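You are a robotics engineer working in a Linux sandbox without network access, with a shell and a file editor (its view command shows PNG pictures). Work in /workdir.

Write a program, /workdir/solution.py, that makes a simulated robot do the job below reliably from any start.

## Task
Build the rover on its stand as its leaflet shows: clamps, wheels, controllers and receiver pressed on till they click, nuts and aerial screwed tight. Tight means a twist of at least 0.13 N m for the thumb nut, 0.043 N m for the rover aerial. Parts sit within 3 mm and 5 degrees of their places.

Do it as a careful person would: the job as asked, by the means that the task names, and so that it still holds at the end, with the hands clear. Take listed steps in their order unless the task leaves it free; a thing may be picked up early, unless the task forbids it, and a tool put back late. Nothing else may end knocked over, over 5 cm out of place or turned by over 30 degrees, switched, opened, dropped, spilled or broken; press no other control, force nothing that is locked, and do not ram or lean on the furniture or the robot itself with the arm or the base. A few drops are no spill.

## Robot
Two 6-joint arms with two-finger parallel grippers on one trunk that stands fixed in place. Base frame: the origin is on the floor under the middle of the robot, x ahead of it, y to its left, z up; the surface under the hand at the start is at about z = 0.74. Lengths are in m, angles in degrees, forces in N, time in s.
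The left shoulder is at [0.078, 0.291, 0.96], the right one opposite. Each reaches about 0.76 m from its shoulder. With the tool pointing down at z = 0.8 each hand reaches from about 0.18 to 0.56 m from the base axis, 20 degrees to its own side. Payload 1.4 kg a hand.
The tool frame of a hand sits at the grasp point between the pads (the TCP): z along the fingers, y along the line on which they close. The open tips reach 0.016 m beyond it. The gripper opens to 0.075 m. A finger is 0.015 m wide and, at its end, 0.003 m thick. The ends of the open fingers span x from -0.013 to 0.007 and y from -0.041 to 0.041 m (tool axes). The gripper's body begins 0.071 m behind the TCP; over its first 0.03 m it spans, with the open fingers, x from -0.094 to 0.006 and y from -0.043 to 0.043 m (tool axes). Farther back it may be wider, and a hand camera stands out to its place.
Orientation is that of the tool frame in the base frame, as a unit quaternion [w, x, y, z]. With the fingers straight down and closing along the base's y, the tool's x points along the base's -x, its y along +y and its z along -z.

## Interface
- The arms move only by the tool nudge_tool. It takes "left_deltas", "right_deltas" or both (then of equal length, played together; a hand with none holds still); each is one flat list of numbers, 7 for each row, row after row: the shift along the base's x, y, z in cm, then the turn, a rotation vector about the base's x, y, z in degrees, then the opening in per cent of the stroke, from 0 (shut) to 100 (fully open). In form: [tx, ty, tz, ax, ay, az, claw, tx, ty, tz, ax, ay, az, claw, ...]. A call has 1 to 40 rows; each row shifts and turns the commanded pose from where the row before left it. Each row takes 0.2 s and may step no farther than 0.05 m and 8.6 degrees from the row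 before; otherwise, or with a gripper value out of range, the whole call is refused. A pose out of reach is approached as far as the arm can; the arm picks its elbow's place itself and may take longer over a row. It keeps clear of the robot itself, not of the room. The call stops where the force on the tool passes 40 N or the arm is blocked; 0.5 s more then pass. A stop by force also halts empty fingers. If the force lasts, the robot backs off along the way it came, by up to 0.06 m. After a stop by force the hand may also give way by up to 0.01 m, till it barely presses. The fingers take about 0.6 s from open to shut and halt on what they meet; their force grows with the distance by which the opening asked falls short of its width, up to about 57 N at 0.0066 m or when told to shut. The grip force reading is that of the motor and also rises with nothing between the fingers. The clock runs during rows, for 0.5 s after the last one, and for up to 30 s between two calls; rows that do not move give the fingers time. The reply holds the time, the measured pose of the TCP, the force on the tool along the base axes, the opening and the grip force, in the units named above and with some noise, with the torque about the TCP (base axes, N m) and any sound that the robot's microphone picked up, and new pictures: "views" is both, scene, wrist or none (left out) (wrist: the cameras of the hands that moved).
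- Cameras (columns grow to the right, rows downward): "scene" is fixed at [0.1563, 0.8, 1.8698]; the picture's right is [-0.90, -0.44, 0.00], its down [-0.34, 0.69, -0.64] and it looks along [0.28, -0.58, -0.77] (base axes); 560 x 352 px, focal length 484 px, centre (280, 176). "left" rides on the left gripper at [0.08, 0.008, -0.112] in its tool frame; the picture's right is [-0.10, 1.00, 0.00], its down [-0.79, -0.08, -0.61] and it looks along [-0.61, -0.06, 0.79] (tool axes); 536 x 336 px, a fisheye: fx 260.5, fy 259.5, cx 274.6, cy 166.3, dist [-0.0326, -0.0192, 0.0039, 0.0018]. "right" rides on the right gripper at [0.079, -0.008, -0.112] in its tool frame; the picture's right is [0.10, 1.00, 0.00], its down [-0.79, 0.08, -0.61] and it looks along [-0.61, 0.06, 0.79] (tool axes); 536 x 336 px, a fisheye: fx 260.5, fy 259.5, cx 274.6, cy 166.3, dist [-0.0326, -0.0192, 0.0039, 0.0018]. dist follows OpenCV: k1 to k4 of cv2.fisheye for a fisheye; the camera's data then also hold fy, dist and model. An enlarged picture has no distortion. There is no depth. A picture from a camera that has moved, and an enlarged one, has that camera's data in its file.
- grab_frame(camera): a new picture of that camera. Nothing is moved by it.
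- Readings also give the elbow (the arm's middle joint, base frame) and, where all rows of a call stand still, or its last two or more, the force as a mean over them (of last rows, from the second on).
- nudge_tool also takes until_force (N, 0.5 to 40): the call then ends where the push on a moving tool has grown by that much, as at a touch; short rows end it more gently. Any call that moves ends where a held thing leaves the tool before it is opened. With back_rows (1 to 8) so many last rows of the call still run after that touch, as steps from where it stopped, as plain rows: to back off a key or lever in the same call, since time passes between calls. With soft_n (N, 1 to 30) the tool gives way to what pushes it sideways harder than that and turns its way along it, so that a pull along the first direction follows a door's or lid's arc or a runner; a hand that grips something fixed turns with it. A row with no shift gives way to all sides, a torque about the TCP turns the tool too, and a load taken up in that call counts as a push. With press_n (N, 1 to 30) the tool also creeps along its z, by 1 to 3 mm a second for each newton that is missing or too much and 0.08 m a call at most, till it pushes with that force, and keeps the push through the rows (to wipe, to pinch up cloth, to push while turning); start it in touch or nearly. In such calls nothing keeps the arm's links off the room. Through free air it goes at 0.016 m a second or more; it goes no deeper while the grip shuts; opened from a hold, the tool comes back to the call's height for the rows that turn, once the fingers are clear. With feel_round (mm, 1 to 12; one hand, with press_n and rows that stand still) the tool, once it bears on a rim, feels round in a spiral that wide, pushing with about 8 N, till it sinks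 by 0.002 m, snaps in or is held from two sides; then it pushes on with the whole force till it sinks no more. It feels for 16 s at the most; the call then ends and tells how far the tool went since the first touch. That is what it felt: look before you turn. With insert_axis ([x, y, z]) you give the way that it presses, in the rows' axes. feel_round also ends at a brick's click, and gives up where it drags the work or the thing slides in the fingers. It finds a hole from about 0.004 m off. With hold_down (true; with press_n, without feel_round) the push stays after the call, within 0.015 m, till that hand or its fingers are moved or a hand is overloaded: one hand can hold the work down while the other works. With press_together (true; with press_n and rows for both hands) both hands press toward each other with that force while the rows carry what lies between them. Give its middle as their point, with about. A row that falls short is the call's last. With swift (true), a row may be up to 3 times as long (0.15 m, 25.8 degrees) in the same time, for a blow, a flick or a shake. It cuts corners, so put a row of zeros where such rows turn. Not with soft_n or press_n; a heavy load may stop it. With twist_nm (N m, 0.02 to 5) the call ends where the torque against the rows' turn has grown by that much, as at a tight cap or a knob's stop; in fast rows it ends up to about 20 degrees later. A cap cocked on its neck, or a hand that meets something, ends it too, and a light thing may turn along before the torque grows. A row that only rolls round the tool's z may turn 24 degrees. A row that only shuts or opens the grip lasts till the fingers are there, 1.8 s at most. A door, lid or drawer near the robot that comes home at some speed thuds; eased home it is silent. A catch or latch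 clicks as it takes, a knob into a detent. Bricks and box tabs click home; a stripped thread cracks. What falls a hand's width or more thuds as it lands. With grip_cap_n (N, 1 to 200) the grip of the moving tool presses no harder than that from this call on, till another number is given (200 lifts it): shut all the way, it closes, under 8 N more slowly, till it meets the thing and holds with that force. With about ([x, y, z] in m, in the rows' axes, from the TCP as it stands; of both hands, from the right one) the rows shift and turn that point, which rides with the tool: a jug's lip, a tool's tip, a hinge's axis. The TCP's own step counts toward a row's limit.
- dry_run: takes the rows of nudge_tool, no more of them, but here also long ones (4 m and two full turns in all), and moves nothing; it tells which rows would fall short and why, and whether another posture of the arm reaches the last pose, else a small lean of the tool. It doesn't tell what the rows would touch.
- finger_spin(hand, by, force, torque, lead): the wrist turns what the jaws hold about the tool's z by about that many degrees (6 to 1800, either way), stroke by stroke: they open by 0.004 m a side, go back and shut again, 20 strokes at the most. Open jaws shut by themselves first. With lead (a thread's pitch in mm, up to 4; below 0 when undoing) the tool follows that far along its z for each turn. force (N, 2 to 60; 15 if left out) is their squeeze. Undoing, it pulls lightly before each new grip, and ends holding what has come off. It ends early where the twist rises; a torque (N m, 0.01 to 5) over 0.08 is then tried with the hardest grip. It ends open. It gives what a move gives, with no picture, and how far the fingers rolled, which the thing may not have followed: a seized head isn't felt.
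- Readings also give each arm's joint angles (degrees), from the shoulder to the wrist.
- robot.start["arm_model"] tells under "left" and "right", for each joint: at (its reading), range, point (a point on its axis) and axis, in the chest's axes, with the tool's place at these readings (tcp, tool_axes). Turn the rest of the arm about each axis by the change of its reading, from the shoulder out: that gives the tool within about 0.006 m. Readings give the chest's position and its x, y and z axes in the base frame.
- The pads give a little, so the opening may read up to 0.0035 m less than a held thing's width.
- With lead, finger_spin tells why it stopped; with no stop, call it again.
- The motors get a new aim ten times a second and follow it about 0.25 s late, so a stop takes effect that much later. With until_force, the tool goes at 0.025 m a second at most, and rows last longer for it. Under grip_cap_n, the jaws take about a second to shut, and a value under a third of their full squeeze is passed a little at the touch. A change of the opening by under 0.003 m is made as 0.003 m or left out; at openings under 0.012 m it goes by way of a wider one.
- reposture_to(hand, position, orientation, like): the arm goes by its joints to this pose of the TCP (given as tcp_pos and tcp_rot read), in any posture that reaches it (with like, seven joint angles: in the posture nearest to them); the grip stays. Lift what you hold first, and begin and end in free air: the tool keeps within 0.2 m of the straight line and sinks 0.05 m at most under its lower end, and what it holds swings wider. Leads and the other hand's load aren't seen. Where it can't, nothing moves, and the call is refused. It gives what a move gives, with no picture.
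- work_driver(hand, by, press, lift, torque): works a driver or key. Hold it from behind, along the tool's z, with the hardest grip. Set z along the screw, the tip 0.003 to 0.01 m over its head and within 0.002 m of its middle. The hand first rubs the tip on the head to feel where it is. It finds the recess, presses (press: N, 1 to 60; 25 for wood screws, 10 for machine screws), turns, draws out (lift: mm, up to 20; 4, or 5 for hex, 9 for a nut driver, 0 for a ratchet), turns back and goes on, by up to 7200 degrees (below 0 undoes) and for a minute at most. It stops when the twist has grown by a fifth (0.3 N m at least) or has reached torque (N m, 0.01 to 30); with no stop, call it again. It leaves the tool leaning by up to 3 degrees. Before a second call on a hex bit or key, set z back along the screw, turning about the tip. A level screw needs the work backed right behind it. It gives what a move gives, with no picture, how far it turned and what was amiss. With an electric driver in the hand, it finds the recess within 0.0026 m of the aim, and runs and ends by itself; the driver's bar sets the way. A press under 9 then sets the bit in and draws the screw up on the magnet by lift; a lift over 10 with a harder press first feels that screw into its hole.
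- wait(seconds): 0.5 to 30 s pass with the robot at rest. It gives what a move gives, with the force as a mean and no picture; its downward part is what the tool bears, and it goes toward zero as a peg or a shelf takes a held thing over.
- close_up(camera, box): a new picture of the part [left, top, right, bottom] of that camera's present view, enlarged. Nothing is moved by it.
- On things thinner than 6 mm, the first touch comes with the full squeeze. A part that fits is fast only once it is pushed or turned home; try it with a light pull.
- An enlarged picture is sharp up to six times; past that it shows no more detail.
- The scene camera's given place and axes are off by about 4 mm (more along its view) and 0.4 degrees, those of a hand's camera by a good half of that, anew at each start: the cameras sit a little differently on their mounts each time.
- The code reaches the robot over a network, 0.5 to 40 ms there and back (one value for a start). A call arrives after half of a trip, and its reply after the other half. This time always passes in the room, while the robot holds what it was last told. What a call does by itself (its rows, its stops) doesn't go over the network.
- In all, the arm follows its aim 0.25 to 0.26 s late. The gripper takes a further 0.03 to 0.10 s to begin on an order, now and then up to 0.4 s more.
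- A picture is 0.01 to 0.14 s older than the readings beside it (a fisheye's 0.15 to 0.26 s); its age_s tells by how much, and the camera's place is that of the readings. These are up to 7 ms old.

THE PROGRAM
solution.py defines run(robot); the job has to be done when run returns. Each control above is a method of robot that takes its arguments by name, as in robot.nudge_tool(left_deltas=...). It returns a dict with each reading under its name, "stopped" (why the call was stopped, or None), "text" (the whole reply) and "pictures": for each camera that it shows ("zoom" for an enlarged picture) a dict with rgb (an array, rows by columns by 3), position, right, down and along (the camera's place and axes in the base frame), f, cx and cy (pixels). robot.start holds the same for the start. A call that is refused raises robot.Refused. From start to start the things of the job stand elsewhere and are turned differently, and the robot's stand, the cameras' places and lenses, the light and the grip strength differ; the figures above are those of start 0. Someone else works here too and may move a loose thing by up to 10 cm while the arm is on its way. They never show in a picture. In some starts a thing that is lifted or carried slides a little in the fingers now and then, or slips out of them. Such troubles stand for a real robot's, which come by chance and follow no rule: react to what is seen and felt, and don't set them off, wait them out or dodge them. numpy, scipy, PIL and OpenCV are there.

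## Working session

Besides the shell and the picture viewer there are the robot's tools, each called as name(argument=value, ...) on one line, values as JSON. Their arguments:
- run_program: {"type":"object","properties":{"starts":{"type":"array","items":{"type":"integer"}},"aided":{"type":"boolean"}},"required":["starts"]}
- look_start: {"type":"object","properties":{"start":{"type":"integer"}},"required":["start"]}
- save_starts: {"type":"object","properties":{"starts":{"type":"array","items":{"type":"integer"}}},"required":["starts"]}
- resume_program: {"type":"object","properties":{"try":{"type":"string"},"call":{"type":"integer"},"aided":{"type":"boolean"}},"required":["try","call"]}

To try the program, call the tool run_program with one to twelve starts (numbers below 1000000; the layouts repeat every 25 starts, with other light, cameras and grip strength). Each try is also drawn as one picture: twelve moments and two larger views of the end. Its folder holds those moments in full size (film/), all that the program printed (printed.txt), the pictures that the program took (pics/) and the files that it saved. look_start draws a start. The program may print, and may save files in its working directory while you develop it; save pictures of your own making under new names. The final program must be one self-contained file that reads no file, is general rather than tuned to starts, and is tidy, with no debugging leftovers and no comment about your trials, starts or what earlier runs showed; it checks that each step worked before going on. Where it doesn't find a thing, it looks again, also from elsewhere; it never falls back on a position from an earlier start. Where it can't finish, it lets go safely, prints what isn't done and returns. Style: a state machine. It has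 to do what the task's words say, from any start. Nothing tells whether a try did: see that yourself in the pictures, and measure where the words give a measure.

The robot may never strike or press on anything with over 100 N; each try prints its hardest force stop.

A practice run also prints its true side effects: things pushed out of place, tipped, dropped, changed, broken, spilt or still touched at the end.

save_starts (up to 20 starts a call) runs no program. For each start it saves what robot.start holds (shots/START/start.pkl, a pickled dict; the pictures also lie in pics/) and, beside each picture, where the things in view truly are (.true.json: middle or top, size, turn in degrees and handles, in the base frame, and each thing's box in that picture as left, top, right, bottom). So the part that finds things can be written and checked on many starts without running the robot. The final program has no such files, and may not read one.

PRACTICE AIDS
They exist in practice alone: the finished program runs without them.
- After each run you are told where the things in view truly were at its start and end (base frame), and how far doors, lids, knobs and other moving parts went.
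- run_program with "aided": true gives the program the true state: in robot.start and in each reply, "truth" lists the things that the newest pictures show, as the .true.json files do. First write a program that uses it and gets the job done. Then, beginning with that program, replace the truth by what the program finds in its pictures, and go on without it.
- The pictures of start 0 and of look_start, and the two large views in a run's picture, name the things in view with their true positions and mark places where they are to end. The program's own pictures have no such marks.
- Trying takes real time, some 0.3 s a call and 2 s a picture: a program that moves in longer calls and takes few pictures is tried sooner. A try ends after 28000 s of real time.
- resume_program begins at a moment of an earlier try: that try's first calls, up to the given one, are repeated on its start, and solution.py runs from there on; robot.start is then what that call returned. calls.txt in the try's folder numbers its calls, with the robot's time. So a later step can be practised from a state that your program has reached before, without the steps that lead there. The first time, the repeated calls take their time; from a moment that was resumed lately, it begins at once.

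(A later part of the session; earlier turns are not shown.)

```bash
cd /workdir; cat src/g_job.py src/h_skills.py
```

```text
from f_plan import *  #dev


# ---------------------------------------------------------------- the job

PARK = np.array([0, -50, 110, 85, 90, 0.0])
STANCES = ((25, 0, 0), (25, 0, 70), (35, 35, 30), (55, 0, 0), (40, 0, 0, 0.22), (35, -35, -30), (25, 0, -70), (10, 0, 0))
SEARCH_ORDER = (('chassis',), ('rack',), ('holder', 'deck', 'battery'), ('clamp', 'motor', 'nut', 'controller', 'receiver'))


def seat(name, base, x, y, z, depth, R=None, way=UP, finish='rest'):
    """A part's place on its base (mm), how deep it sinks after it can first touch, and the side that it comes from."""
    home = shift(x, y, z) @ pose(R)
    return SimpleNamespace(name=name, base=base, home=home, pose=home, depth=depth * MM, way=np.array(way, float),
                           finish=finish, thing=None, done=False)


def clamp_seat(x):
    """A clamp is held with a finger under it, so it is left with its peg half in, leaning away from the hand."""
    place = seat('clamp', 'chassis', x, 0, SOCKET_TOP, 5.5, rz(90), finish='poke')
    place.pose = shift(x, 0, SOCKET_TOP - 4.5) @ pose(ry(8)) @ shift(z=12) @ CROSS
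    return place


def leaflet():
    """The steps in the leaflet's order; within a step, the far places come first."""
    corners = list(itertools.product((AXLE, -AXLE), (1, -1)))
    return [*[seat('motor', 'chassis', x, s * 35.4, 10, SOCKET_TOP, rz(90 * s) @ ry(90)) for x, s in corners],
            clamp_seat(AXLE), clamp_seat(-AXLE),
            *[seat('wheel', 'chassis', x, s * 64, 10, 10, rz(90 - 90 * s) @ rx(-90), (0, s, 0), 'click') for x, s in corners],
            seat('battery', 'chassis', 0, 0, 0, 5.4), seat('deck', 'chassis', 0, 0, POST_TOP, STUD_TOP - POST_TOP),
            *[seat('nut', 'deck', x, 0, DECK_FLOOR, STUD_TOP - POST_TOP - DECK_FLOOR, finish='screw') for x in (POST, -POST)],
            *[seat('controller', 'deck', x, 0, DECK_FLOOR, 4.4, rz(90), finish='click') for x in (15.7, -15.3)],
            seat('receiver', 'deck', -71.4, 0, DECK_FLOOR, 4.4, rz(90), finish='click'),
            seat('aerial', 'deck', MAST, 0, MAST_FOOT, MAST_TOP - MAST_FOOT, finish='screw')]


class Workbench:
    """The two arms and what is known of the things before them, with the basic moves and looks."""

    def __init__(self, robot):
        self.robot, self.arms = robot, [Arm(hand, robot) for hand in SIDE]
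        self.arms[0].other, self.arms[1].other = self.arms[::-1]
        self.things, self.chassis = [], None

    def points(self, without=None):
        return np.vstack([move(t.pose, SURFACES[t.name]) for t in self.things if t is not without and t.parent not in self.arms])

    def bodies(self, view, without=None):
        """All that may hide something in a view."""
        back = inv(view.pose)
        near = [t for t in self.things if t is not without and t.pose[2, 3] > 0
                and view.inside(view.pixel(move(back @ t.pose, SURFACES[t.name][::5])), -10).any()]
        hands = []
        if hasattr(view, 'arm'):
            other = view.arm.other
            hands = [(fingers(round(view.width, 4)), view.tool), (fingers(round(other.width, 4)), back @ other.pose)]
        return [(t.solids, back @ t.pose) for t in near] + hands

    def travel(self, arm, M, still=1):
        """Goes to M by the joints, with hand and load high enough over all that stands on the table."""
        if np.abs(inverse(arm.other.hand, arm.other.aim) - PARK).max() > 15:
            self.park(arm.other)
        self.swing(arm, M, still)

    def park(self, arm):
        self.swing(arm, arm.at(PARK), 0)

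    def swing(self, arm, M, still):
        shape = hand_shape(STROKE)[2]
        if arm.load:
            shape = np.vstack([shape, move(arm.load.local, SURFACES[arm.load.name][::10])])
        ceiling = max(TABLE + HEADROOM, self.points()[:, 2].max() + 0.02 if self.things else 0)
        start, end = arm.q, arm.joints(M)
        path = []
        for q in np.linspace(start, end, int(np.abs(end - start).max() / 6) + 2):
            P = arm.at(q)
            P = nudged(P, UP * max(0, ceiling - move(P, shape)[:, 2].min()))
            path.append(arm.at(np.clip(arm.joints(P), LOW, HIGH)))
        arm.follow(path + [M], still)

    def viewpoint(self, arm, target, lean, side=0.0, roll=0.0, distance=0.11):
        """A tool pose that shows the target, leaned as asked or as much more as the arm's reach needs."""
        for more in range(0, 60, 5):
            R = tool_axes(heading(target - shoulder(arm.hand)), lean + more, side) @ rz(roll)
            M = pose(R, target - distance * R[:, 2])
            M[2, 3] += max(0, TABLE + HEADROOM - move(M, hand_shape(STROKE)[2])[:, 2].min())
            if arm.room(M) > 4:
                return M
        return None

    def sight_chassis(self, arm, view, tries=40):
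        """Finds the chassis in a view and learns from it; tells whether it was found."""
        guess = inv(view.pose) @ self.chassis.pose
        covariance = arm.calibration.doubt(view, self.chassis.pose)
        others = self.bodies(view, self.chassis)
        fit = locate(view, self.chassis.solids, guess, 2 * covariance + doubt([0.1] * 3 + [0.4] * 3), others, tries)
        trace('chassis', view, fit, self.chassis.solids, others, guess)  #dev
        if fit.found > 0.5:
            arm.calibration.add(view, self.chassis.pose, fit)
            view.pose = arm.calibration.camera(view)
        return fit if fit.found > 0.5 else None

    def measure_camera(self, arm):
        """Finds how the camera sits on the hand from how it sees the fingers."""
        arm.open_to(0.03)
        view = arm.look(move(arm.pose, np.array([0, 0, -0.005])), 0.04)
        solids = fingers(round(view.width, 4), 'grey')
        fit = locate(view, solids, view.tool, doubt([0.2, 0.2, 0.2, 2, 2, 4], inv(view.tool)))
        trace('fingers', view, fit, solids, (), view.tool)  #dev
        arm.open_to(STROKE, 0)
        if fit.found > 0.4:
            tip = np.array([0, 0, 0.01])
            arm.calibration.camera_shift = tip - move(inv(view.tool) @ fit.pose, tip)

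    def calibrate(self, arm):
        target = move(self.chassis.pose, np.array([0, 0, 0.01]))
        seen = 0
        for i, stance in enumerate(STANCES):
            M = self.viewpoint(arm, target, *stance)
            if M is not None:
                self.travel(arm, M, 2)
                if i == 0:
                    self.measure_camera(arm)
                    arm.send([], 3)
                seen += bool(self.sight_chassis(arm, arm.look(target, 0.125), 150 if seen < 3 else 40))
        return seen

    def add(self, thing):
        self.things.append(thing)
        for name, M in CONTENTS.get(thing.name, []):
            self.things.append(Thing(name, thing.pose @ M))
            self.things[-1].home = thing

    def survey(self):
        for arm in self.arms:
            self.park(arm)
        view = overview(self.robot)
        keep('overview', (view.rgb, view.f, view.centre, view.pose))  #dev
        for names in SEARCH_ORDER:
            for thing in detect(view, names, self.things, self.bodies(view)):
                self.add(thing)
        self.chassis = self.things[0]
        for t in self.things:
            if t.name == 'wheel' and t.pose[1, 3] < self.chassis.pose[1, 3]:
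                t.put(t.pose @ pose(ry(180)))
        M = self.chassis.pose
        self.chassis.put(pose(rz(heading(M[:, 0])), (*M[:2, 3], TABLE + STAND)))

    # ------------------------------------------------------------ planning

    def staging_places(self, thing):
        """Poses on free parts of the table where a part can be laid down to be taken anew."""
        shape, around = SURFACES[thing.name][::7], cKDTree(self.points(thing)[:, :2])
        middle, places = self.chassis.pose[1, 3], []
        for yaw in range(0, KINDS[thing.name].period, 20):
            spots = [pose(rz(yaw), (x, middle + y, TABLE)) @ KINDS[thing.name].rest
                     for x in np.arange(0.32, 0.57, 0.04) for y in np.arange(-0.42, 0.33, 0.04)]
            places += [M for M in spots if around.query(move(M, shape)[:, :2], distance_upper_bound=0.022)[0].min() > 1]
        return places

    def base_of(self, place):
        return next(t for t in self.things if t.name == place.base)

    def target(self, place):
        M = self.base_of(place).pose
        return Station(place.name, M @ place.pose, self.points(place.thing), M[:3, :3] @ place.way)

    def route(self, things, place):
        """The next carry toward a seat: straight there if one grip suits both ends, else to a staging place."""
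        target = self.target(place)
        sources = [Station(t.name, t.pose, self.points(t), thing=t) for t in things]
        best = min((c for source in sources for c in carries(self.arms, source, target)[:1]), key=lambda c: c.cost, default=None)
        if best and best.cost < 4:
            return best
        for source in sorted(sources, key=lambda s: min(s.strain(arm).min() for arm in self.arms)):
            around = self.points(source.thing)
            stages = [Station(place.name, P, around, UP) for P in self.staging_places(source.thing)[::3]]
            stages = sorted(((hope(self.arms, source, s) + hope(self.arms, s, target), s) for s in stages), key=lambda h: h[0])
            for cost, stage in stages[:12]:
                first = np.isfinite(cost) and carries(self.arms, source, stage, 3)
                second = first and carries(self.arms, Station(place.name, stage.pose, around), target, 3)
                if second and (best is None or first[0].cost + second[0].cost < best.cost):
                    first[0].cost, first[0].then = first[0].cost + second[0].cost, 'stage'
                    best = first[0]
            if best:
                return best
        return None
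from g_job import *  #dev


# ---------------------------------------------------------------- handling parts

SQUEEZE = {'motor': 25, 'aerial': 20, 'nut': 25}


class Handler(Workbench):
    """Takes parts, lays them down and fits them."""

    def sight(self, thing, view, guess, covariance, tries=30):
        """A thing's pose as a view shows it near a guess, and the merit of the find."""
        others, guess = self.bodies(view, thing), inv(view.pose) @ guess
        fit = locate(view, thing.solids, guess, covariance, others, tries)
        trace(thing.name, view, fit, thing.solids, others, guess)  #dev
        return view.pose @ fit.pose, fit.found

    def resting(self, thing):
        """How a loose thing should lie, going by where it was last seen, and how far it may differ from that."""
        M, rest, far = thing.pose, KINDS[thing.name].rest, thing.spread
        racks = [t for t in self.things if t.name == 'rack' and t is not thing]
        under = [move(inv(t.pose) @ M, SURFACES[thing.name])[:, :2] / MM - (53, 0) for t in racks]
        if thing.home or any((np.abs(p) < (86, 48)).all(1).any() for p in under):
            return M, doubt([2, 2, far / 2 + 1, far, far, 2.5], level(M))
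        M = pose(rz(heading((M @ inv(rest))[:, 0])), (*M[:2, 3], TABLE + rest[2, 3])) @ pose(rest[:3, :3])
        return M, doubt([0.4, 0.4, far / 2 + 1, far, far, 0.7], level(M))

    def refresh(self, thing, view):
        """Takes a loose thing's pose from a view; tells whether it was found there."""
        guess, covariance = self.resting(thing)
        M, found = self.sight(thing, view, guess, covariance + view.arm.calibration.doubt(view, guess))
        if found < 0.45:
            return False
        for t in self.things:
            if t.home is thing and t.spread > 4:
                t.put(M @ inv(thing.pose) @ t.pose)
        thing.put(M)
        thing.spread = 2.0
        return True

    def inspect(self, arm, thing, tool):
        """Looks at a part and its neighbours from the side that the hand will come from."""
        M = nudged(tool, -0.09 * tool[:3, 2])
        M[2, 3] += max(0, TABLE + HEADROOM - move(M, hand_shape(STROKE)[2])[:, 2].min())
        if arm.room(M) < 2:
            M = self.viewpoint(arm, thing.pose[:3, 3], 25)
        self.travel(arm, M, 2)
        view = arm.look(thing.pose[:3, 3], 0.11)
        near = [t for t in self.things if t.parent is None and t is not self.chassis and t is not thing and t.spread > 4
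                and view.inside(view.pixel(move(inv(view.pose), t.pose[:3, 3])), 30)]
        for t in near:
            self.refresh(t, view)
        return self.refresh(thing, view)

    def take(self, arm, hold):
        thing, way = hold.thing, way_out(hold.tool)
        tool_in_part, likeness = inv(thing.pose) @ hold.tool, inv(thing.pose) @ hold.part
        arm.claw = 100 * hold.opening / STROKE
        above = nudged(hold.tool, HOVER * way)
        if np.abs(gap(arm.pose, above)[:3]).max() > 25 or np.abs(gap(arm.pose, above)[3:5]).max() > 90:
            self.travel(arm, above)
        else:
            arm.line(nudged(above, UP * 0.01), 0.025, 0)
        arm.line(nudged(hold.tool, 0.7 * HOVER * way), still=2)
        if not self.refresh(thing, arm.look(thing.pose[:3, 3], self.size(thing) + 0.02)):
            raise Trouble(f'the {thing.name} is not where it was')
        self.pinch(arm, hold, thing.pose @ tool_in_part, thing.pose @ likeness, way)
        arm.line(nudged(arm.pose, UP * 0.015), 0.005, 0)
        arm.line(nudged(arm.pose, UP * 0.03), still=2)
        self.feel_load(arm, arm.look(thing.pose[:3, 3], self.size(thing) + 0.01))

    def pinch(self, arm, hold, tool, part, way):
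        """Comes along a way to the pose tool and shuts on the part, which the fingers then set straight."""
        thing = hold.thing
        arm.line(nudged(tool, 0.55 * HOVER * way), still=0)
        arm.line(tool, 0.008)
        arm.settle(tool, (1.5, 1.5, 1.5, 1, 1, 1), tries=4)
        arm.open_to(0, 4, grip_cap_n=SQUEEZE.get(thing.name, 200))
        say('   grip', arm.width / MM, 'for', hold.width / MM, gap(tool, arm.pose))  #dev
        if not -4.5 * MM < arm.width - hold.width < 2.5 * MM:
            arm.open_to(hold.opening)
            arm.line(nudged(tool, HOVER * way))
            raise Trouble(f'the fingers missed the {thing.name}')
        miss = six_numbers(inv(tool) @ arm.pose) * (0, 1, 0, 1, 0, 1)
        thing.put(arm.pose @ inv(tool @ small_pose(miss)) @ part, arm)
        arm.load, thing.home = thing, None

    @staticmethod
    def size(thing):
        return np.linalg.norm(SURFACES[thing.name], axis=1).max()

    def feel_load(self, arm, view):
        """Takes from a view how the part sits in the fingers."""
        thing = arm.load
        at = inv(thing.local) @ pose(None, PAD)
        M, found = self.sight(thing, view, thing.pose, doubt([0.7, 3, 0.7, 1, 0.5, 1], at), 15)
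        if found < 0.45:
            M, found = self.sight(thing, view, thing.pose, doubt([2, 10, 2, 4, 1, 4], at), 50)
        if found > 0.35:
            thing.put(M, arm)
        return found > 0.35

    def let_go(self, arm, opening, parent=None):
        thing, arm.load = arm.load, None
        thing.put(thing.pose, parent)
        arm.send([arm.read], 1)
        arm.open_to(opening, 3)
        arm.line(nudged(arm.pose, 0.012 * way_out(arm.pose)), 0.004, 0)
        arm.line(nudged(arm.pose, (HOVER - 0.012) * way_out(arm.pose)), still=2)

    def lay_down(self, carry):
        arm, thing = carry.arm, carry.arm.load
        self.travel(arm, nudged(carry.leave.part @ inv(thing.local), UP * 0.04), 2)
        self.feel_load(arm, arm.look(thing.pose[:3, 3], self.size(thing) + 0.01))
        tool = carry.leave.part @ inv(thing.local)
        arm.line(nudged(tool, -UP * MM), 0.008)
        arm.settle(nudged(tool, -UP * MM), (3, 3, 3, 3, 3, 1.5), tries=2)
        self.let_go(arm, carry.leave.opening)
        thing.spread = 3.0

    # ------------------------------------------------------------ fitting

    def sight_base(self, place, view):
        """The pose of the thing that a seat is on, as a view shows it."""
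        base = self.base_of(place)
        if base is self.chassis:
            fit = self.sight_chassis(view.arm, view, 12)
            return base.pose if fit is None else view.pose @ fit.pose
        covariance = 2 * view.arm.calibration.doubt(view, base.pose) + doubt([0.2, 0.2, 0.3, 0.5, 0.5, 0.3])
        M, found = self.sight(base, view, base.pose, covariance, 12)
        return M if found > 0.4 else base.pose

    def aim_at(self, fitting, radius):
        """Looks at the held part and its seat together."""
        arm, place = fitting.arm, fitting.place
        view = arm.look(fitting.goal[:3, 3] + place.depth * fitting.way, radius)
        self.feel_load(arm, view)
        fitting.goal = self.sight_base(place, view) @ fitting.in_base

    def line_up(self, arm, hold, place):
        """Brings the held part to just before its seat."""
        base = self.base_of(place).pose
        fitting = Fitting(arm, place, hold.part, inv(base) @ hold.part, base[:3, :3] @ place.way)
        self.travel(arm, nudged(fitting.tool(place.depth + 0.012), 0.02 * UP), 2)
        self.aim_at(fitting, 0.11)
        arm.line(fitting.tool(place.depth + 0.005), 0.008, 2)
        self.aim_at(fitting, 0.02 + self.size(arm.load))
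        return fitting


class Fitting:
    """The moves that bring a held part home: goal is its pose there, way the direction from which it comes."""

    def __init__(self, arm, place, goal, in_base, way):
        self.arm, self.place, self.goal, self.in_base, self.way, self.thing = arm, place, goal, in_base, way, arm.load
        self.across = np.linalg.svd(way[None])[2][1:]

    def tool(self, height, aside=(0, 0)):
        return nudged(self.goal, height * self.way + np.asarray(aside) @ self.across) @ inv(self.thing.local)

    def height(self):
        return (self.thing.pose - self.goal)[:3, 3] @ self.way

    def aside(self):
        return self.across @ (self.thing.pose - self.goal)[:3, 3]

    def hover(self, height, aside, slack=0.5):
        tool = self.tool(height, aside)
        self.arm.line(tool, 0.004)
        self.arm.settle(tool, np.r_[0.6, 0.6, 0.6, slack + 0.5 * np.abs(self.way)], self.thing.local, 4)

    def push(self, M, force, twist=0.0, steps=2, still=1):
        """Leans on the part, held at the tool pose M, with a force at its middle."""
        aim = self.arm.pushing(M, force, (M @ self.thing.local)[:3, 3], twist)
        turn = gap(self.arm.aim, aim)
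        return self.arm.send([beyond(self.arm.aim, turn * k / steps) for k in range(1, steps + 1)], still)

    def advance(self, aside):
        """Moves the part in until it is home or stuck; returns how far it is from home."""
        height = self.height()
        while height > 0.7 * MM:
            target = max(height - 5 * MM, -1.5 * MM)
            self.arm.line(self.tool(target, aside), 0.003)
            if self.height() > target + 2 * MM:
                self.push(self.arm.pose, -4 * self.way)
            before, height = height, self.height()
            say('     advance', height / MM, self.aside() / MM)  #dev
            if height > before - 1.2 * MM:
                break
        return height

    def tip_in(self, corner):
        """Dips one corner of a flat-bottomed part into its fence, pushes it into the fence's corner and lays it flat."""
        size, depth = self.thing.solids[0].corners[:, :2].max(0), self.place.depth
        point, slopes = np.r_[size * corner, 0], np.degrees(2 * MM / size) * corner
        inward = np.r_[corner, 0] * -1.8 * MM

        def tool(share, offset, height):
            tilted = pose(rx(-share * slopes[1]) @ ry(share * slopes[0]), point + offset + UP * height)
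            return self.goal @ tilted @ pose(None, -point) @ inv(self.thing.local)

        self.arm.line(tool(1, inward, depth + 2 * MM), 0.005)
        self.arm.settle(tool(1, inward, depth + 2 * MM), (1, 1, 0.6, 0.7, 0.7, 0.8), self.thing.local @ pose(None, point), 4)
        self.arm.line(tool(1, inward, depth - 2.6 * MM), 0.002)
        say('     dipped', move(inv(self.goal) @ self.thing.pose, point) / MM - point / MM)  #dev
        sideways = self.goal[:3, :3] @ np.r_[corner, 0] * 1.6
        self.push(tool(1, 0, depth - 2.6 * MM), sideways, steps=3)
        say('     cornered', move(inv(self.goal) @ self.thing.pose, point) / MM - point / MM)  #dev
        aims = [self.arm.pushing(tool(k, 0, depth - 2.6 * MM), sideways - 2.5 * (1 - k) * UP, move(self.goal, point))
                for k in np.linspace(0.85, 0, 6)]
        self.arm.send(aims, 1)
        say('     flat', six_numbers(inv(self.goal) @ self.thing.pose))  #dev
        M = self.tool(0)
        self.arm.send([self.arm.pushing(M, 0.5 * sideways - 4 * UP, self.goal[:3, 3], twist) for twist in (0.2, 0.2, -0.2, -0.2, 0)], 1)
        say('     twisted', six_numbers(inv(self.goal) @ self.thing.pose))  #dev
        return self.height()

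    def press(self):
        """Presses ever harder until the part clicks; tells whether it did."""
        M = self.arm.pose
        for force in (8, 14, 20, 27, 34):
            stopped = self.push(M, -force * self.way, steps=3, still=2)
            say('     press', force, six_numbers(inv(self.goal) @ self.thing.pose), self.arm.force)  #dev
            if stopped or 'click' in self.arm.heard or np.linalg.norm(gap(M, self.arm.pose)[3:] @ self.across.T) > 5:
                break
        self.push(self.arm.pose, -2 * self.way, steps=3)
        return 'click' in self.arm.heard
```

```bash
cd /workdir; cat dev/harness.py dev/plan.py dev/s_motor.py dev/dv.py dev/m.py dev/w3.py dev/why2.py; ls runs
```

```text
"""Development only: traces, checkpoints."""
import sys,os,pickle,time,builtins,json
sys.path.insert(0,'/workdir/src'); sys.path.insert(0,'/workdir/dev')
from dv import *
class Link:
    def __init__(s,robot,calls=0): s.robot=robot; s.calls=calls; s.start=robot.start; s.Refused=robot.Refused; s.t=robot.start['t']; s.log=[]
    def __getattr__(s,name):
        if name.startswith('__'): raise AttributeError(name)
        def call(**k):
            r=getattr(s.robot,name)(**k); s.calls+=1; s.t=r.get('t',s.t)
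            if r.get('sound') or r.get('stopped'): say('   !',name,'sound:',r.get('sound'),'stopped:',r.get('stopped'))
            return r
        return call
    def __reduce__(s): return (int,(s.calls,))
H=SimpleNamespace(link=None,n=0,pictures=True)
def say(*a):
    with open('log.txt','a') as f: print(f'[{H.link.calls} {H.link.t:.0f}s]' if H.link else '',*[np.round(x,2) if isinstance(x,(float,np.ndarray,np.floating)) else x for x in a],file=f)
def trace(tag,view,fit,solids,others,guess):
    H.n+=1; name=f'{H.link.calls:04d}_{tag}' if H.link else f'x{H.n}_{tag}'
    d=gap_(view.pose@guess,view.pose@fit.pose)
    say('  see',tag,'found',fit.found,'surprise',round(fit.surprise,1),'moved',d)
    if H.pictures:
        os.makedirs('tr',exist_ok=True)
        Image.fromarray(draw(view,[(solids,fit.pose)],others,scale=1,text=f'{name} {fit.found:.2f}')).save(f'tr/{name}.jpg',quality=88)
        pickle.dump(dict(rgb=view.rgb,f=view.f,centre=view.centre,pose=view.pose,fit=fit.pose,guess=guess,tool=getattr(view,'tool',None),width=getattr(view,'width',None)),open(f'tr/{name}.pkl','wb'))
def gap_(A,B): return np.r_[turn_vector(B[:3,:3]@A[:3,:3].T),(B[:3,3]-A[:3,3])/MM]
def keep(name,x): pickle.dump(x,open(name+'.pkl','wb'))
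def checkpoint(job,label):
    os.makedirs('ck',exist_ok=True); pickle.dump(job,open(f'ck/{H.link.calls:04d}_{label}.pkl','wb'))
builtins.say,builtins.trace,builtins.keep,builtins.checkpoint=say,trace,keep,checkpoint
def begin(robot,cls):
    """A fresh job, or the one saved at the moment that this run resumes from."""
    if robot.start['t']>0:
        best=None
        for f in sorted(glob.glob('/workdir/runs/*/ck/*.pkl'),key=os.path.getmtime):
            if f.split('/')[3].split('_start')[1].split('_')[0]==os.getcwd().split('_start')[1].split('_')[0] and f.split('/')[3][:3]+'/'+f.split('/')[-1][:4] in open('/workdir/dev/resume.txt').read().split(): best=f
        job=pickle.load(open(best,'rb')); H.link=Link(robot,job.robot); job.robot=H.link
        for a in job.arms: a.robot=H.link
        say('resumed',best)
        return job
    H.link=Link(robot); return cls(H.link)
from harness import *
from g_job import *
import g_job
class Fake:
    def __init__(s,n): s.start=pickle.load(open(f'/workdir/shots/{n}/start.pkl','rb'))
def world(n):
    f=f'/tmp/world{n}.pkl'
    if os.path.exists(f): return pickle.load(open(f,'rb'))
    w=Workbench(Fake(n)); w.park=lambda a:None
    rgb,ff,c,P=pickle.load(open(sorted(glob.glob(f'/workdir/runs/*_start{n}/overview.pkl'))[-1],'rb'))
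    g_job.overview=lambda r:View(rgb,ff,c,P); builtins.keep=lambda *a:None
    w.survey(); del w.park; w.robot=None
    for a in w.arms: a.robot=None
    pickle.dump(w,open(f,'wb')); return w
def desc(h):
    T=h.tool; return f"lean{np.degrees(np.arccos(-T[2,2])):3.0f} az{heading(T[:,2]):4.0f} c{h.cost:.1f}"
if __name__=='__main__':
  for n in sys.argv[1:]:
    w=world(int(n)); print('start',n,w.chassis.pose[:2,3]*1000)
    for p in leaflet()[:int(os.environ.get('UPTO',99))]:
        t0=time.time(); line=''
        for k in range(3):
            c=w.route([t for t in w.things if t.name==p.name and t.parent is None],p)
            if c is None: line+=' NONE'; break
            t=c.take.thing; leave=c.leave
            line+=f" | {c.arm.hand[0]} w{c.take.width*1000:.0f} {desc(c.take)} > {desc(leave)} {c.then} {c.cost:.1f}"
            t.put(leave.part)
            if c.then!='stage': break
        ts=[t for t in w.things if t.name==p.name and t.parent is None]
        if c is None and not ts: continue
        t=t if c else ts[0]
        if c is None: line+=str(t.pose[:2,3]*1000)
        t.put(w.base_of(p).pose@p.home,w.chassis)
        if p.name=='clamp':
            k=poke(w.arms,move(t.pose,np.array([0,0,.0084])),-UP,w.points(t)); line+=' poke '+(f'{k[0].hand} {k[1][:3,2]}' if k else 'NONE')
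        print(f'{p.name:10s}{time.time()-t0:4.1f}s',line)
import sys; sys.path.insert(0,'/workdir/dev')
from harness import *
from h_skills import *
def run(robot):
    w=begin(robot,Handler)
    w.survey()
    for a in w.arms: say('calibrated',w.calibrate(a),a.calibration.x)
    checkpoint(w,'calibrated')
    w.seats=leaflet()
    for p in w.seats[:4]:
      try:
        for k in range(4):
            loose=[t for t in w.things if t.name==p.name and t.parent is None]
            c=w.route(loose,p); t=c.take.station.thing
            say('ROUTE',p.name,c.arm.hand,c.grip.width*1000,c.staged,t.pose[:3,3]*1000)
            say('inspect',w.inspect(c.arm,t,c.take.tool))
            c=w.route([t],p)
            w.take(c)
            if not c.staged: break
            w.lay_down(c)
        goal,way=w.line_up(c,p); a=c.arm
        say('lined',gap(goal,t.pose))
        a.line(goal@inv(t.local),0.003,2); say('down',gap(goal,t.pose))
        a.send([a.pushing(goal@inv(t.local),-3*way)],3); say('push',gap(goal,t.pose))
        w.let_go(a,c.leave.opening,w.chassis)
        M,f=w.sight(t,a.look(goal[:3,3],0.05),goal,doubt([3,3,3,2,2,2])); say('RESULT',gap(goal,M),f); t.put(M,w.chassis)
        checkpoint(w,p.name)
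      except Trouble as e: say('TROUBLE',e); return
import sys,os,pickle,glob,time,json
sys.path.insert(0,'/workdir/src')
from c_vision import *
from PIL import Image
np.set_printoptions(precision=2,suppress=True,linewidth=200)
def load(n):
    p=pickle.load(open(n if n.endswith('.pkl') else n+'.pkl','rb')); v=view_of(p); v.p=p; return v
def draw(view, bodies, others=(), scale=2, gamma=0.65, text=''):
    im = cv2.resize((255 * (view.rgb / 255.) ** gamma).astype(np.uint8), None, fx=scale, fy=scale, interpolation=cv2.INTER_CUBIC)
    for i, (solids, M) in enumerate(bodies):
        if not any(s.seen for s in solids): continue
        pts = outline(view, solids, M, [b for j, b in enumerate(bodies) if j != i] + list(others), 600)[0]
        for u in (view.pixel(move(M, pts)) + 0.5) * scale - 0.5:
            cv2.circle(im, (int(u[0] * 16), int(u[1] * 16)), 8*scale, [(0, 255, 0), (255, 0, 255), (0, 255, 255)][i % 3], -1, cv2.LINE_AA, 4)
    im=np.ascontiguousarray(im[::-1, ::-1]) if im.shape[0] == im.shape[1] else im
    cv2.putText(im,text,(5,16*scale),0,0.5*scale,(255,255,0),scale)
    return im
def montage(ims,cols,out='/tmp/a.png',size=None):
    if size: ims=[cv2.resize(i,None,fx=size/max(i.shape[:2]),fy=size/max(i.shape[:2]),interpolation=cv2.INTER_AREA) for i in ims]
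    h=max(i.shape[0] for i in ims); w=max(i.shape[1] for i in ims); rows=(len(ims)+cols-1)//cols; im=np.zeros((rows*h,cols*w,3),np.uint8)
    for k,a in enumerate(ims): im[k//cols*h:k//cols*h+a.shape[0],k%cols*w:k%cols*w+a.shape[1]]=a
    Image.fromarray(im).save(out)
from dv import *
# montage of trace pictures: m.py cols size files...
cols,size=int(sys.argv[1]),int(sys.argv[2])
montage([np.array(Image.open(f).convert('RGB')) for f in sys.argv[3:]],cols,size=size)
from why2 import *
w=world(3); L=leaflet()
for p in L[:4]: [t for t in w.things if t.name==p.name and t.parent is None][0].put(w.chassis.pose@p.pose,w.chassis)
st=w.target(L[4]); C=w.chassis.pose
pts=np.vstack([move(t.pose,SURFACES[t.name]) for t in w.things if t is w.chassis or t.parent is w.chassis])
best=None
for g,grip in enumerate(GRIPS['clamp']):
    T=st.tools[0,g]; room=[round(a.room(T)) for a in w.arms]
    d,k,pt,tab=parts('left',T,grip.width+0.003,pts)
    if max(room)>0 and d>-5:
        print(g,'at',move(inv(C),T[:3,3]+.011*T[:3,2])*1000,'az',round(heading(T[:,2])),'cam',round(heading(T[:,0])),room,'clear %.1f'%d,k,move(inv(C),pt)*1000,'tab %.0f'%tab,[wrist_clear(a,T,pts) for a in w.arms],st.space(0,g))
        if best is None or d>best[0]: best=(d,T)
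montage([show(w,best[1],0.0084,('clamp',st.pose),e,400) for e in ((-.1,-.3,.2),(0.01,0,.45),(0.15,-.3,0.02))],3)
from why import *
def show(w,T,width,load=None,eye=(-0.25,-0.3,0.25),size=500):
    C=w.chassis.pose; e=T[:3,3]+np.array(eye); z=(T[:3,3]-0.04*T[:3,2]-e); z/=np.linalg.norm(z); x=np.cross(z,UP); x/=np.linalg.norm(x); P=pose(np.c_[x,np.cross(z,x),z],e)
    v=View(np.zeros((size,size+1,3),np.uint8)+200,size*1.5,(size/2,size/2),P)
    bodies=[(t.solids,inv(P)@t.pose) for t in w.things]+[(fingers(width)+PALM,inv(P)@T)]+([(MODELS[load[0]],inv(P)@load[1])] if load else [])
    g=np.stack(np.meshgrid(np.arange(size),np.arange(size)),-1).reshape(-1,2); d,n,p=cast(bodies,v.ray(g))
    col={'dark':(90,90,100),'finger':(60,160,60),'orange':(255,140,0),'red':(220,30,30),'brass':(200,180,60),'wood':(210,170,110),'blue':(50,90,200),'steel':(200,200,210),'black':(40,40,40),'yellow':(240,220,0),'':(230,230,230),'white':(255,255,255),'hole':(0,0,0)}
    im=np.array([col[k] for k in p])*np.where(d<9,0.6+0.4*np.abs(n@np.array([.3,.6,.74])),1)[:,None]
    return im.reshape(size,size,3).astype(np.uint8)
def build(w,upto):
    L=leaflet()
    for p in L[:upto]:
        ts=[t for t in w.things if t.name==p.name and t.parent is None]
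        if ts: ts[0].put(w.chassis.pose@p.pose,w.chassis)
    return L
if __name__=='__main__':
    w=world(3); L=build(w,4)
    c=w.route([t for t in w.things if t.name=='clamp'],L[4]); T=c.leave.tool; print(inv(w.chassis.pose)@T)
    montage([show(w,T,c.grip.width,('clamp',nudged(c.leave.part,UP*.0085)),e,400) for e in ((-.2,-.3,.25),(0.01,0,.45),(0.05,-.4,0.02))],3)
002_start1
003_start0
004_start7
005_start7
006_start7
007_start1
007_start2
007_start4
007_start6
008_start1
008_start7
009_start1
010_start10
010_start3
010_start4
010_start5
010_start8
010_start9
011_start10
011_start3
011_start5
012_start3
013_start3
013_start5
013_start8
013_start9
014_start5
```

View /workdir/start0/pics/000_scene.png

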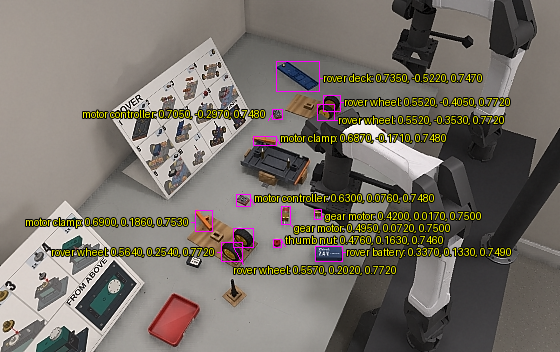

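```bash
cd /workdir; ls runs/013_start3 runs/013_start3/film; head -c 5000 runs/013_start3/log.txt; cat dev/why.py; ls pics
```

```text
runs/013_start3:
calls.txt
ck
film
film.png
log.txt
overview.pkl
pics
printed.txt
solution.py
tr

runs/013_start3/film:
00_0s.png
01_35s.png
02_51s.png
03_73s.png
04_101s.png
05_115s.png
06_136s.png
07_155s.png
08_187s.png
09_224s.png
10_251s.png
11_288s.png
[13 28s]   see fingers found 0.48 surprise 1.8 moved [ 0.02 -0.1  -0.01  1.01  0.38  2.44]
[15 30s]   see chassis found 0.77 surprise 1.7 moved [  1.41  -2.13   0.12  12.34 -14.89   4.8 ]
[17 35s]   see chassis found 0.81 surprise 2.7 moved [ 0.07 -0.27  0.08  0.66 -0.74  1.84]
[19 39s]   see chassis found 0.76 surprise 9.7 moved [-0.12  0.03  0.07  0.79  0.05  3.38]
[21 43s]   see chassis found 0.69 surprise 9.1 moved [ 0.01  0.09  0.43  0.11 -0.19  1.63]
[23 47s]   see chassis found 0.77 surprise 11.7 moved [ 0.04 -0.23 -0.09  0.56  1.54 -2.77]
[25 51s]   see chassis found 0.75 surprise 4.9 moved [ 0.03  0.19 -0.08  1.23  0.46 -0.02]
[27 55s]   see chassis found 0.71 surprise 0.9 moved [-0.04  0.03 -0.05  0.16  0.29  0.31]
[27 55s] calibrated 7 [-0.89  0.35  0.38  0.71 -2.82  0.13 -2.11 16.61  0.87 -0.13 -0.32  0.09  0.57 -1.88 -0.56]
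[31 66s]   see fingers found 0.52 surprise 0.5 moved [-0.09 -0.06  0.02  0.19 -0.75  0.81]
[33 68s]   see chassis found 0.74 surprise 0.5 moved [ 0.55 -0.4   0.54  7.94 -5.45  2.06]
[35 73s]   see chassis found 0.73 surprise 1.6 moved [ 0.35  0.14  0.09  0.44  0.44 -0.39]
[37 77s]   see chassis found 0.73 surprise 1.6 moved [-0.07  0.12  0.22 -1.38  0.3  -0.85]
[39 82s]   see chassis found 0.66 surprise 1.4 moved [ 0.13  0.01 -0.15  0.12 -0.19  0.76]
[41 86s]   see chassis found 0.74 surprise 5.0 moved [ 0.03  0.04 -0.02  0.64 -1.22  1.87]
[43 90s]   see chassis found 0.8 surprise 1.7 moved [ 0.15  0.06  0.14 -0.09 -0.06 -0.11]
[45 94s]   see chassis found 0.74 surprise 0.3 moved [ 0.03  0.01 -0.02  0.2   0.01 -0.28]
[45 94s] calibrated 7 [-0.39  0.18  0.37  0.4   0.31  0.05 -6.22 12.66  0.45 -0.05 -0.27 -0.04 -0.29  0.8  -2.19]
[45 94s] ROUTE motor left 5.0 False [524.76 208.69 749.84]
[48 106s]   see rack found 0.7 surprise 31.1 moved [ 0.05  0.95 -0.54 -0.2   1.29 -4.12]
[48 106s]   see wheel found 0.72 surprise 1.4 moved [-0.67 -0.22 -0.06  2.46  0.1  -2.68]
[48 106s]   see wheel found 0.93 surprise 1.8 moved [ 2.17  0.8   1.52 -3.58 -0.82 -0.94]
[48 106s]   see clamp found 0.94 surprise 2.4 moved [-0.05  0.29 -0.38 -2.07  3.12 -0.95]
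[48 106s]   see motor found 0.88 surprise 10.1 moved [ 0.16  0.18 -0.81 -2.19  1.37 -2.49]
[48 106s] inspect True
[51 110s]   see motor found 0.84 surprise 12.9 moved [ 0.19 -0.08  0.3   0.09  0.54 -2.83]
[54 114s]      settle [ 0.14 -0.58 -0.11  2.88 -0.95  2.44] [ 0.17 -0.12  0.22  0.29 -0.05 -0.08] [ 0.15 -0.2   0.28  0.24 -0.16 -0.08]
[55 115s]      settle [ 0.11  0.57 -0.08 -3.39 -0.94 -1.33] [ 0.16 -0.16 -0.3  -0.12  0.16  0.03] [ 0.3  -0.37 -0.28 -0.24  0.16  0.08]
[56 116s]      settle [-0.13 -0.18 -0.05  0.72 -0.45  0.66] [ 0.16 -0.09  0.38  0.27  0.12  0.06] [ 0.32 -0.45  0.28  0.24  0.28  0.15]
[57 118s]    grip 4.0 for 5.0 [ 0.21  0.42  0.04 -1.2   0.14 -0.74]
[60 121s]   see motor found 0.92 surprise 2.3 moved [-0.06 -0.26  0.03 -0.62 -0.54 -0.17]
[62 126s]   see motor found 0.88 surprise 1.4 moved [ 1.65  0.54 -0.04 -0.16  0.32 -0.39]
[62 126s]   see chassis found 0.77 surprise 10.4 moved [-0.    0.16 -0.26  1.83  0.74  0.16]
[64 129s]   see motor found 0.87 surprise 0.9 moved [-1.89  0.28 -0.28  0.02 -0.14  0.38]
[64 129s]   see chassis found 0.88 surprise 10.7 moved [-0.04  0.24 -0.23 -1.22  1.27 -0.7 ]
[66 131s]      settle [-0.37 -0.16 -0.2  -0.39 -1.35  0.  ] [ 0.28  0.53 -1.45  0.85  0.3  -0.18] [ 0.14  0.28 -1.09  0.55  0.5  -0.08]
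[67 132s]      settle [-0.16 -0.35  0.24  0.89 -0.46  3.34] [ 0.03 -0.39  0.96 -0.81 -0.35 -0.1 ] [ 0.18 -0.2   0.28 -0.27 -0.16 -0.18]
[68 133s]      settle [-0.15  0.12  0.05  0.93 -0.47  3.65] [ 0.03 -0.67  0.7  -0.44  0.    0.27] [ 0.21 -0.87  0.99 -0.72 -0.08  0.1 ]
[69 134s]      settle [ 0.11 -0.3   0.15  1.74 -0.02 -0.01] [-0.03  0.52 -1.82  1.37 -0.16  0.06] [-0.06  0.2  -0.81  0.64 -0.25  0.17]
[70 135s]      settle [ 0.07  0.56 -0.36 -3.49  0.08 -0.99] [ 0.03  0.21 -0.41 -0.07  0.22  0.13] [ 0.18  0.41 -1.21 -0.24  0.16  0.3 ]
[71 136s]      settle [-0.13 -0.54  0.06  1.35 -0.49  2.74] [ 0.03 -0.26  0.62  0.24 -0.16 -0.31] [ 0.16 -0.2   0.28  0.24 -0.16 -0.08]
[71 136s] lined [ 0.13  0.54 -0.06 -1.35  0.49  6.26]
[72 137s] down [ 0.12  0.07  0.16 -0.99  0.96 -1.05]
[73 139s] push [ 0.28  0.09  0.33 -1.28  1.69 -2.07]
[78 144s]   see motor found 0.86 surprise 1.0 moved [-1.01  0.77  1.49 -1.44  0.29  0.07]
[78 144s] RESULT [-1.01  0.77  1.49 -1.44  0.29  0.07] 0.86
[78 144s] ROUTE motor right 5.0 False [ 381.76 -116.    749.79]
[81 155s]   see rack found 0.87 surprise 7.1 moved [ 0.98 -0.05  0.38  5.59 -3.95  0.33]
[81 155s]   see wheel found 0.48 surprise 4.4 moved [-3.18  0.15 -3.61 -7.4   1.14 -1.66]
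[81 155s]   see motor found 0.83 surprise 12.4 moved [-0.41 -0.07 -0.6  -5.97 -2.89 -2.81]
[81 155s]   see motor found 0.81 surprise 4.6 moved [-0.11 -0.23 -0.54 -6.75 -2.49 -1.68]
[81 155s] inspect True
[84 162s]   see motor found 0.89 surprise 5.4 moved [-0.16 -0.18  0.24  3.11  0.06 -1.7 ]
[87 166s]      settle [-0.16  0.13 -0.02  0.41 -0.54 -0.07] [-0.16 -0.09  0.19  0.36 -0.12 -from plan import *
def parts(hand,T,width,pts):
    normals,offsets,corners,extra=hand_shape(round(width,3)); local=move(inv(T),pts)
    d=(local@normals.T-offsets).reshape(len(local),-1,6).max(2); i,k=np.unravel_index(d.argmin(),d.shape)
    return d[i,k]*1000,k,pts[i],(move(T,corners)[:,2]-extra).min()*1000-740
def explain(w,name,p,gs,v=0):
    C=w.chassis.pose; st=Station(name,C@p.pose,w.points(),C[:3,:3]@p.way_in,early=p.early); pts=w.points()
    for g in gs:
        for v in range(len(st.tools)):
            T=st.tools[v,g]
            if T[2,2]>0.1: continue
            d,k,pt,tab=parts('left',T,GRIPS[name][g].width+0.003,pts)
            print(g,v,'z',T[:3,2],'y',T[:3,1],'room',[round(a.room(T)) for a in w.arms],'clear %.1f'%d,k,move(inv(C),pt)*1000,'tab %.0f'%tab)
if __name__=='__main__':
    w=world(10); L=leaflet()
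    explain(w,'motor',L[0],[g for g in range(126) if g//14 in(0,2,6,8) and (g%14)//2 in (3,4)])
```

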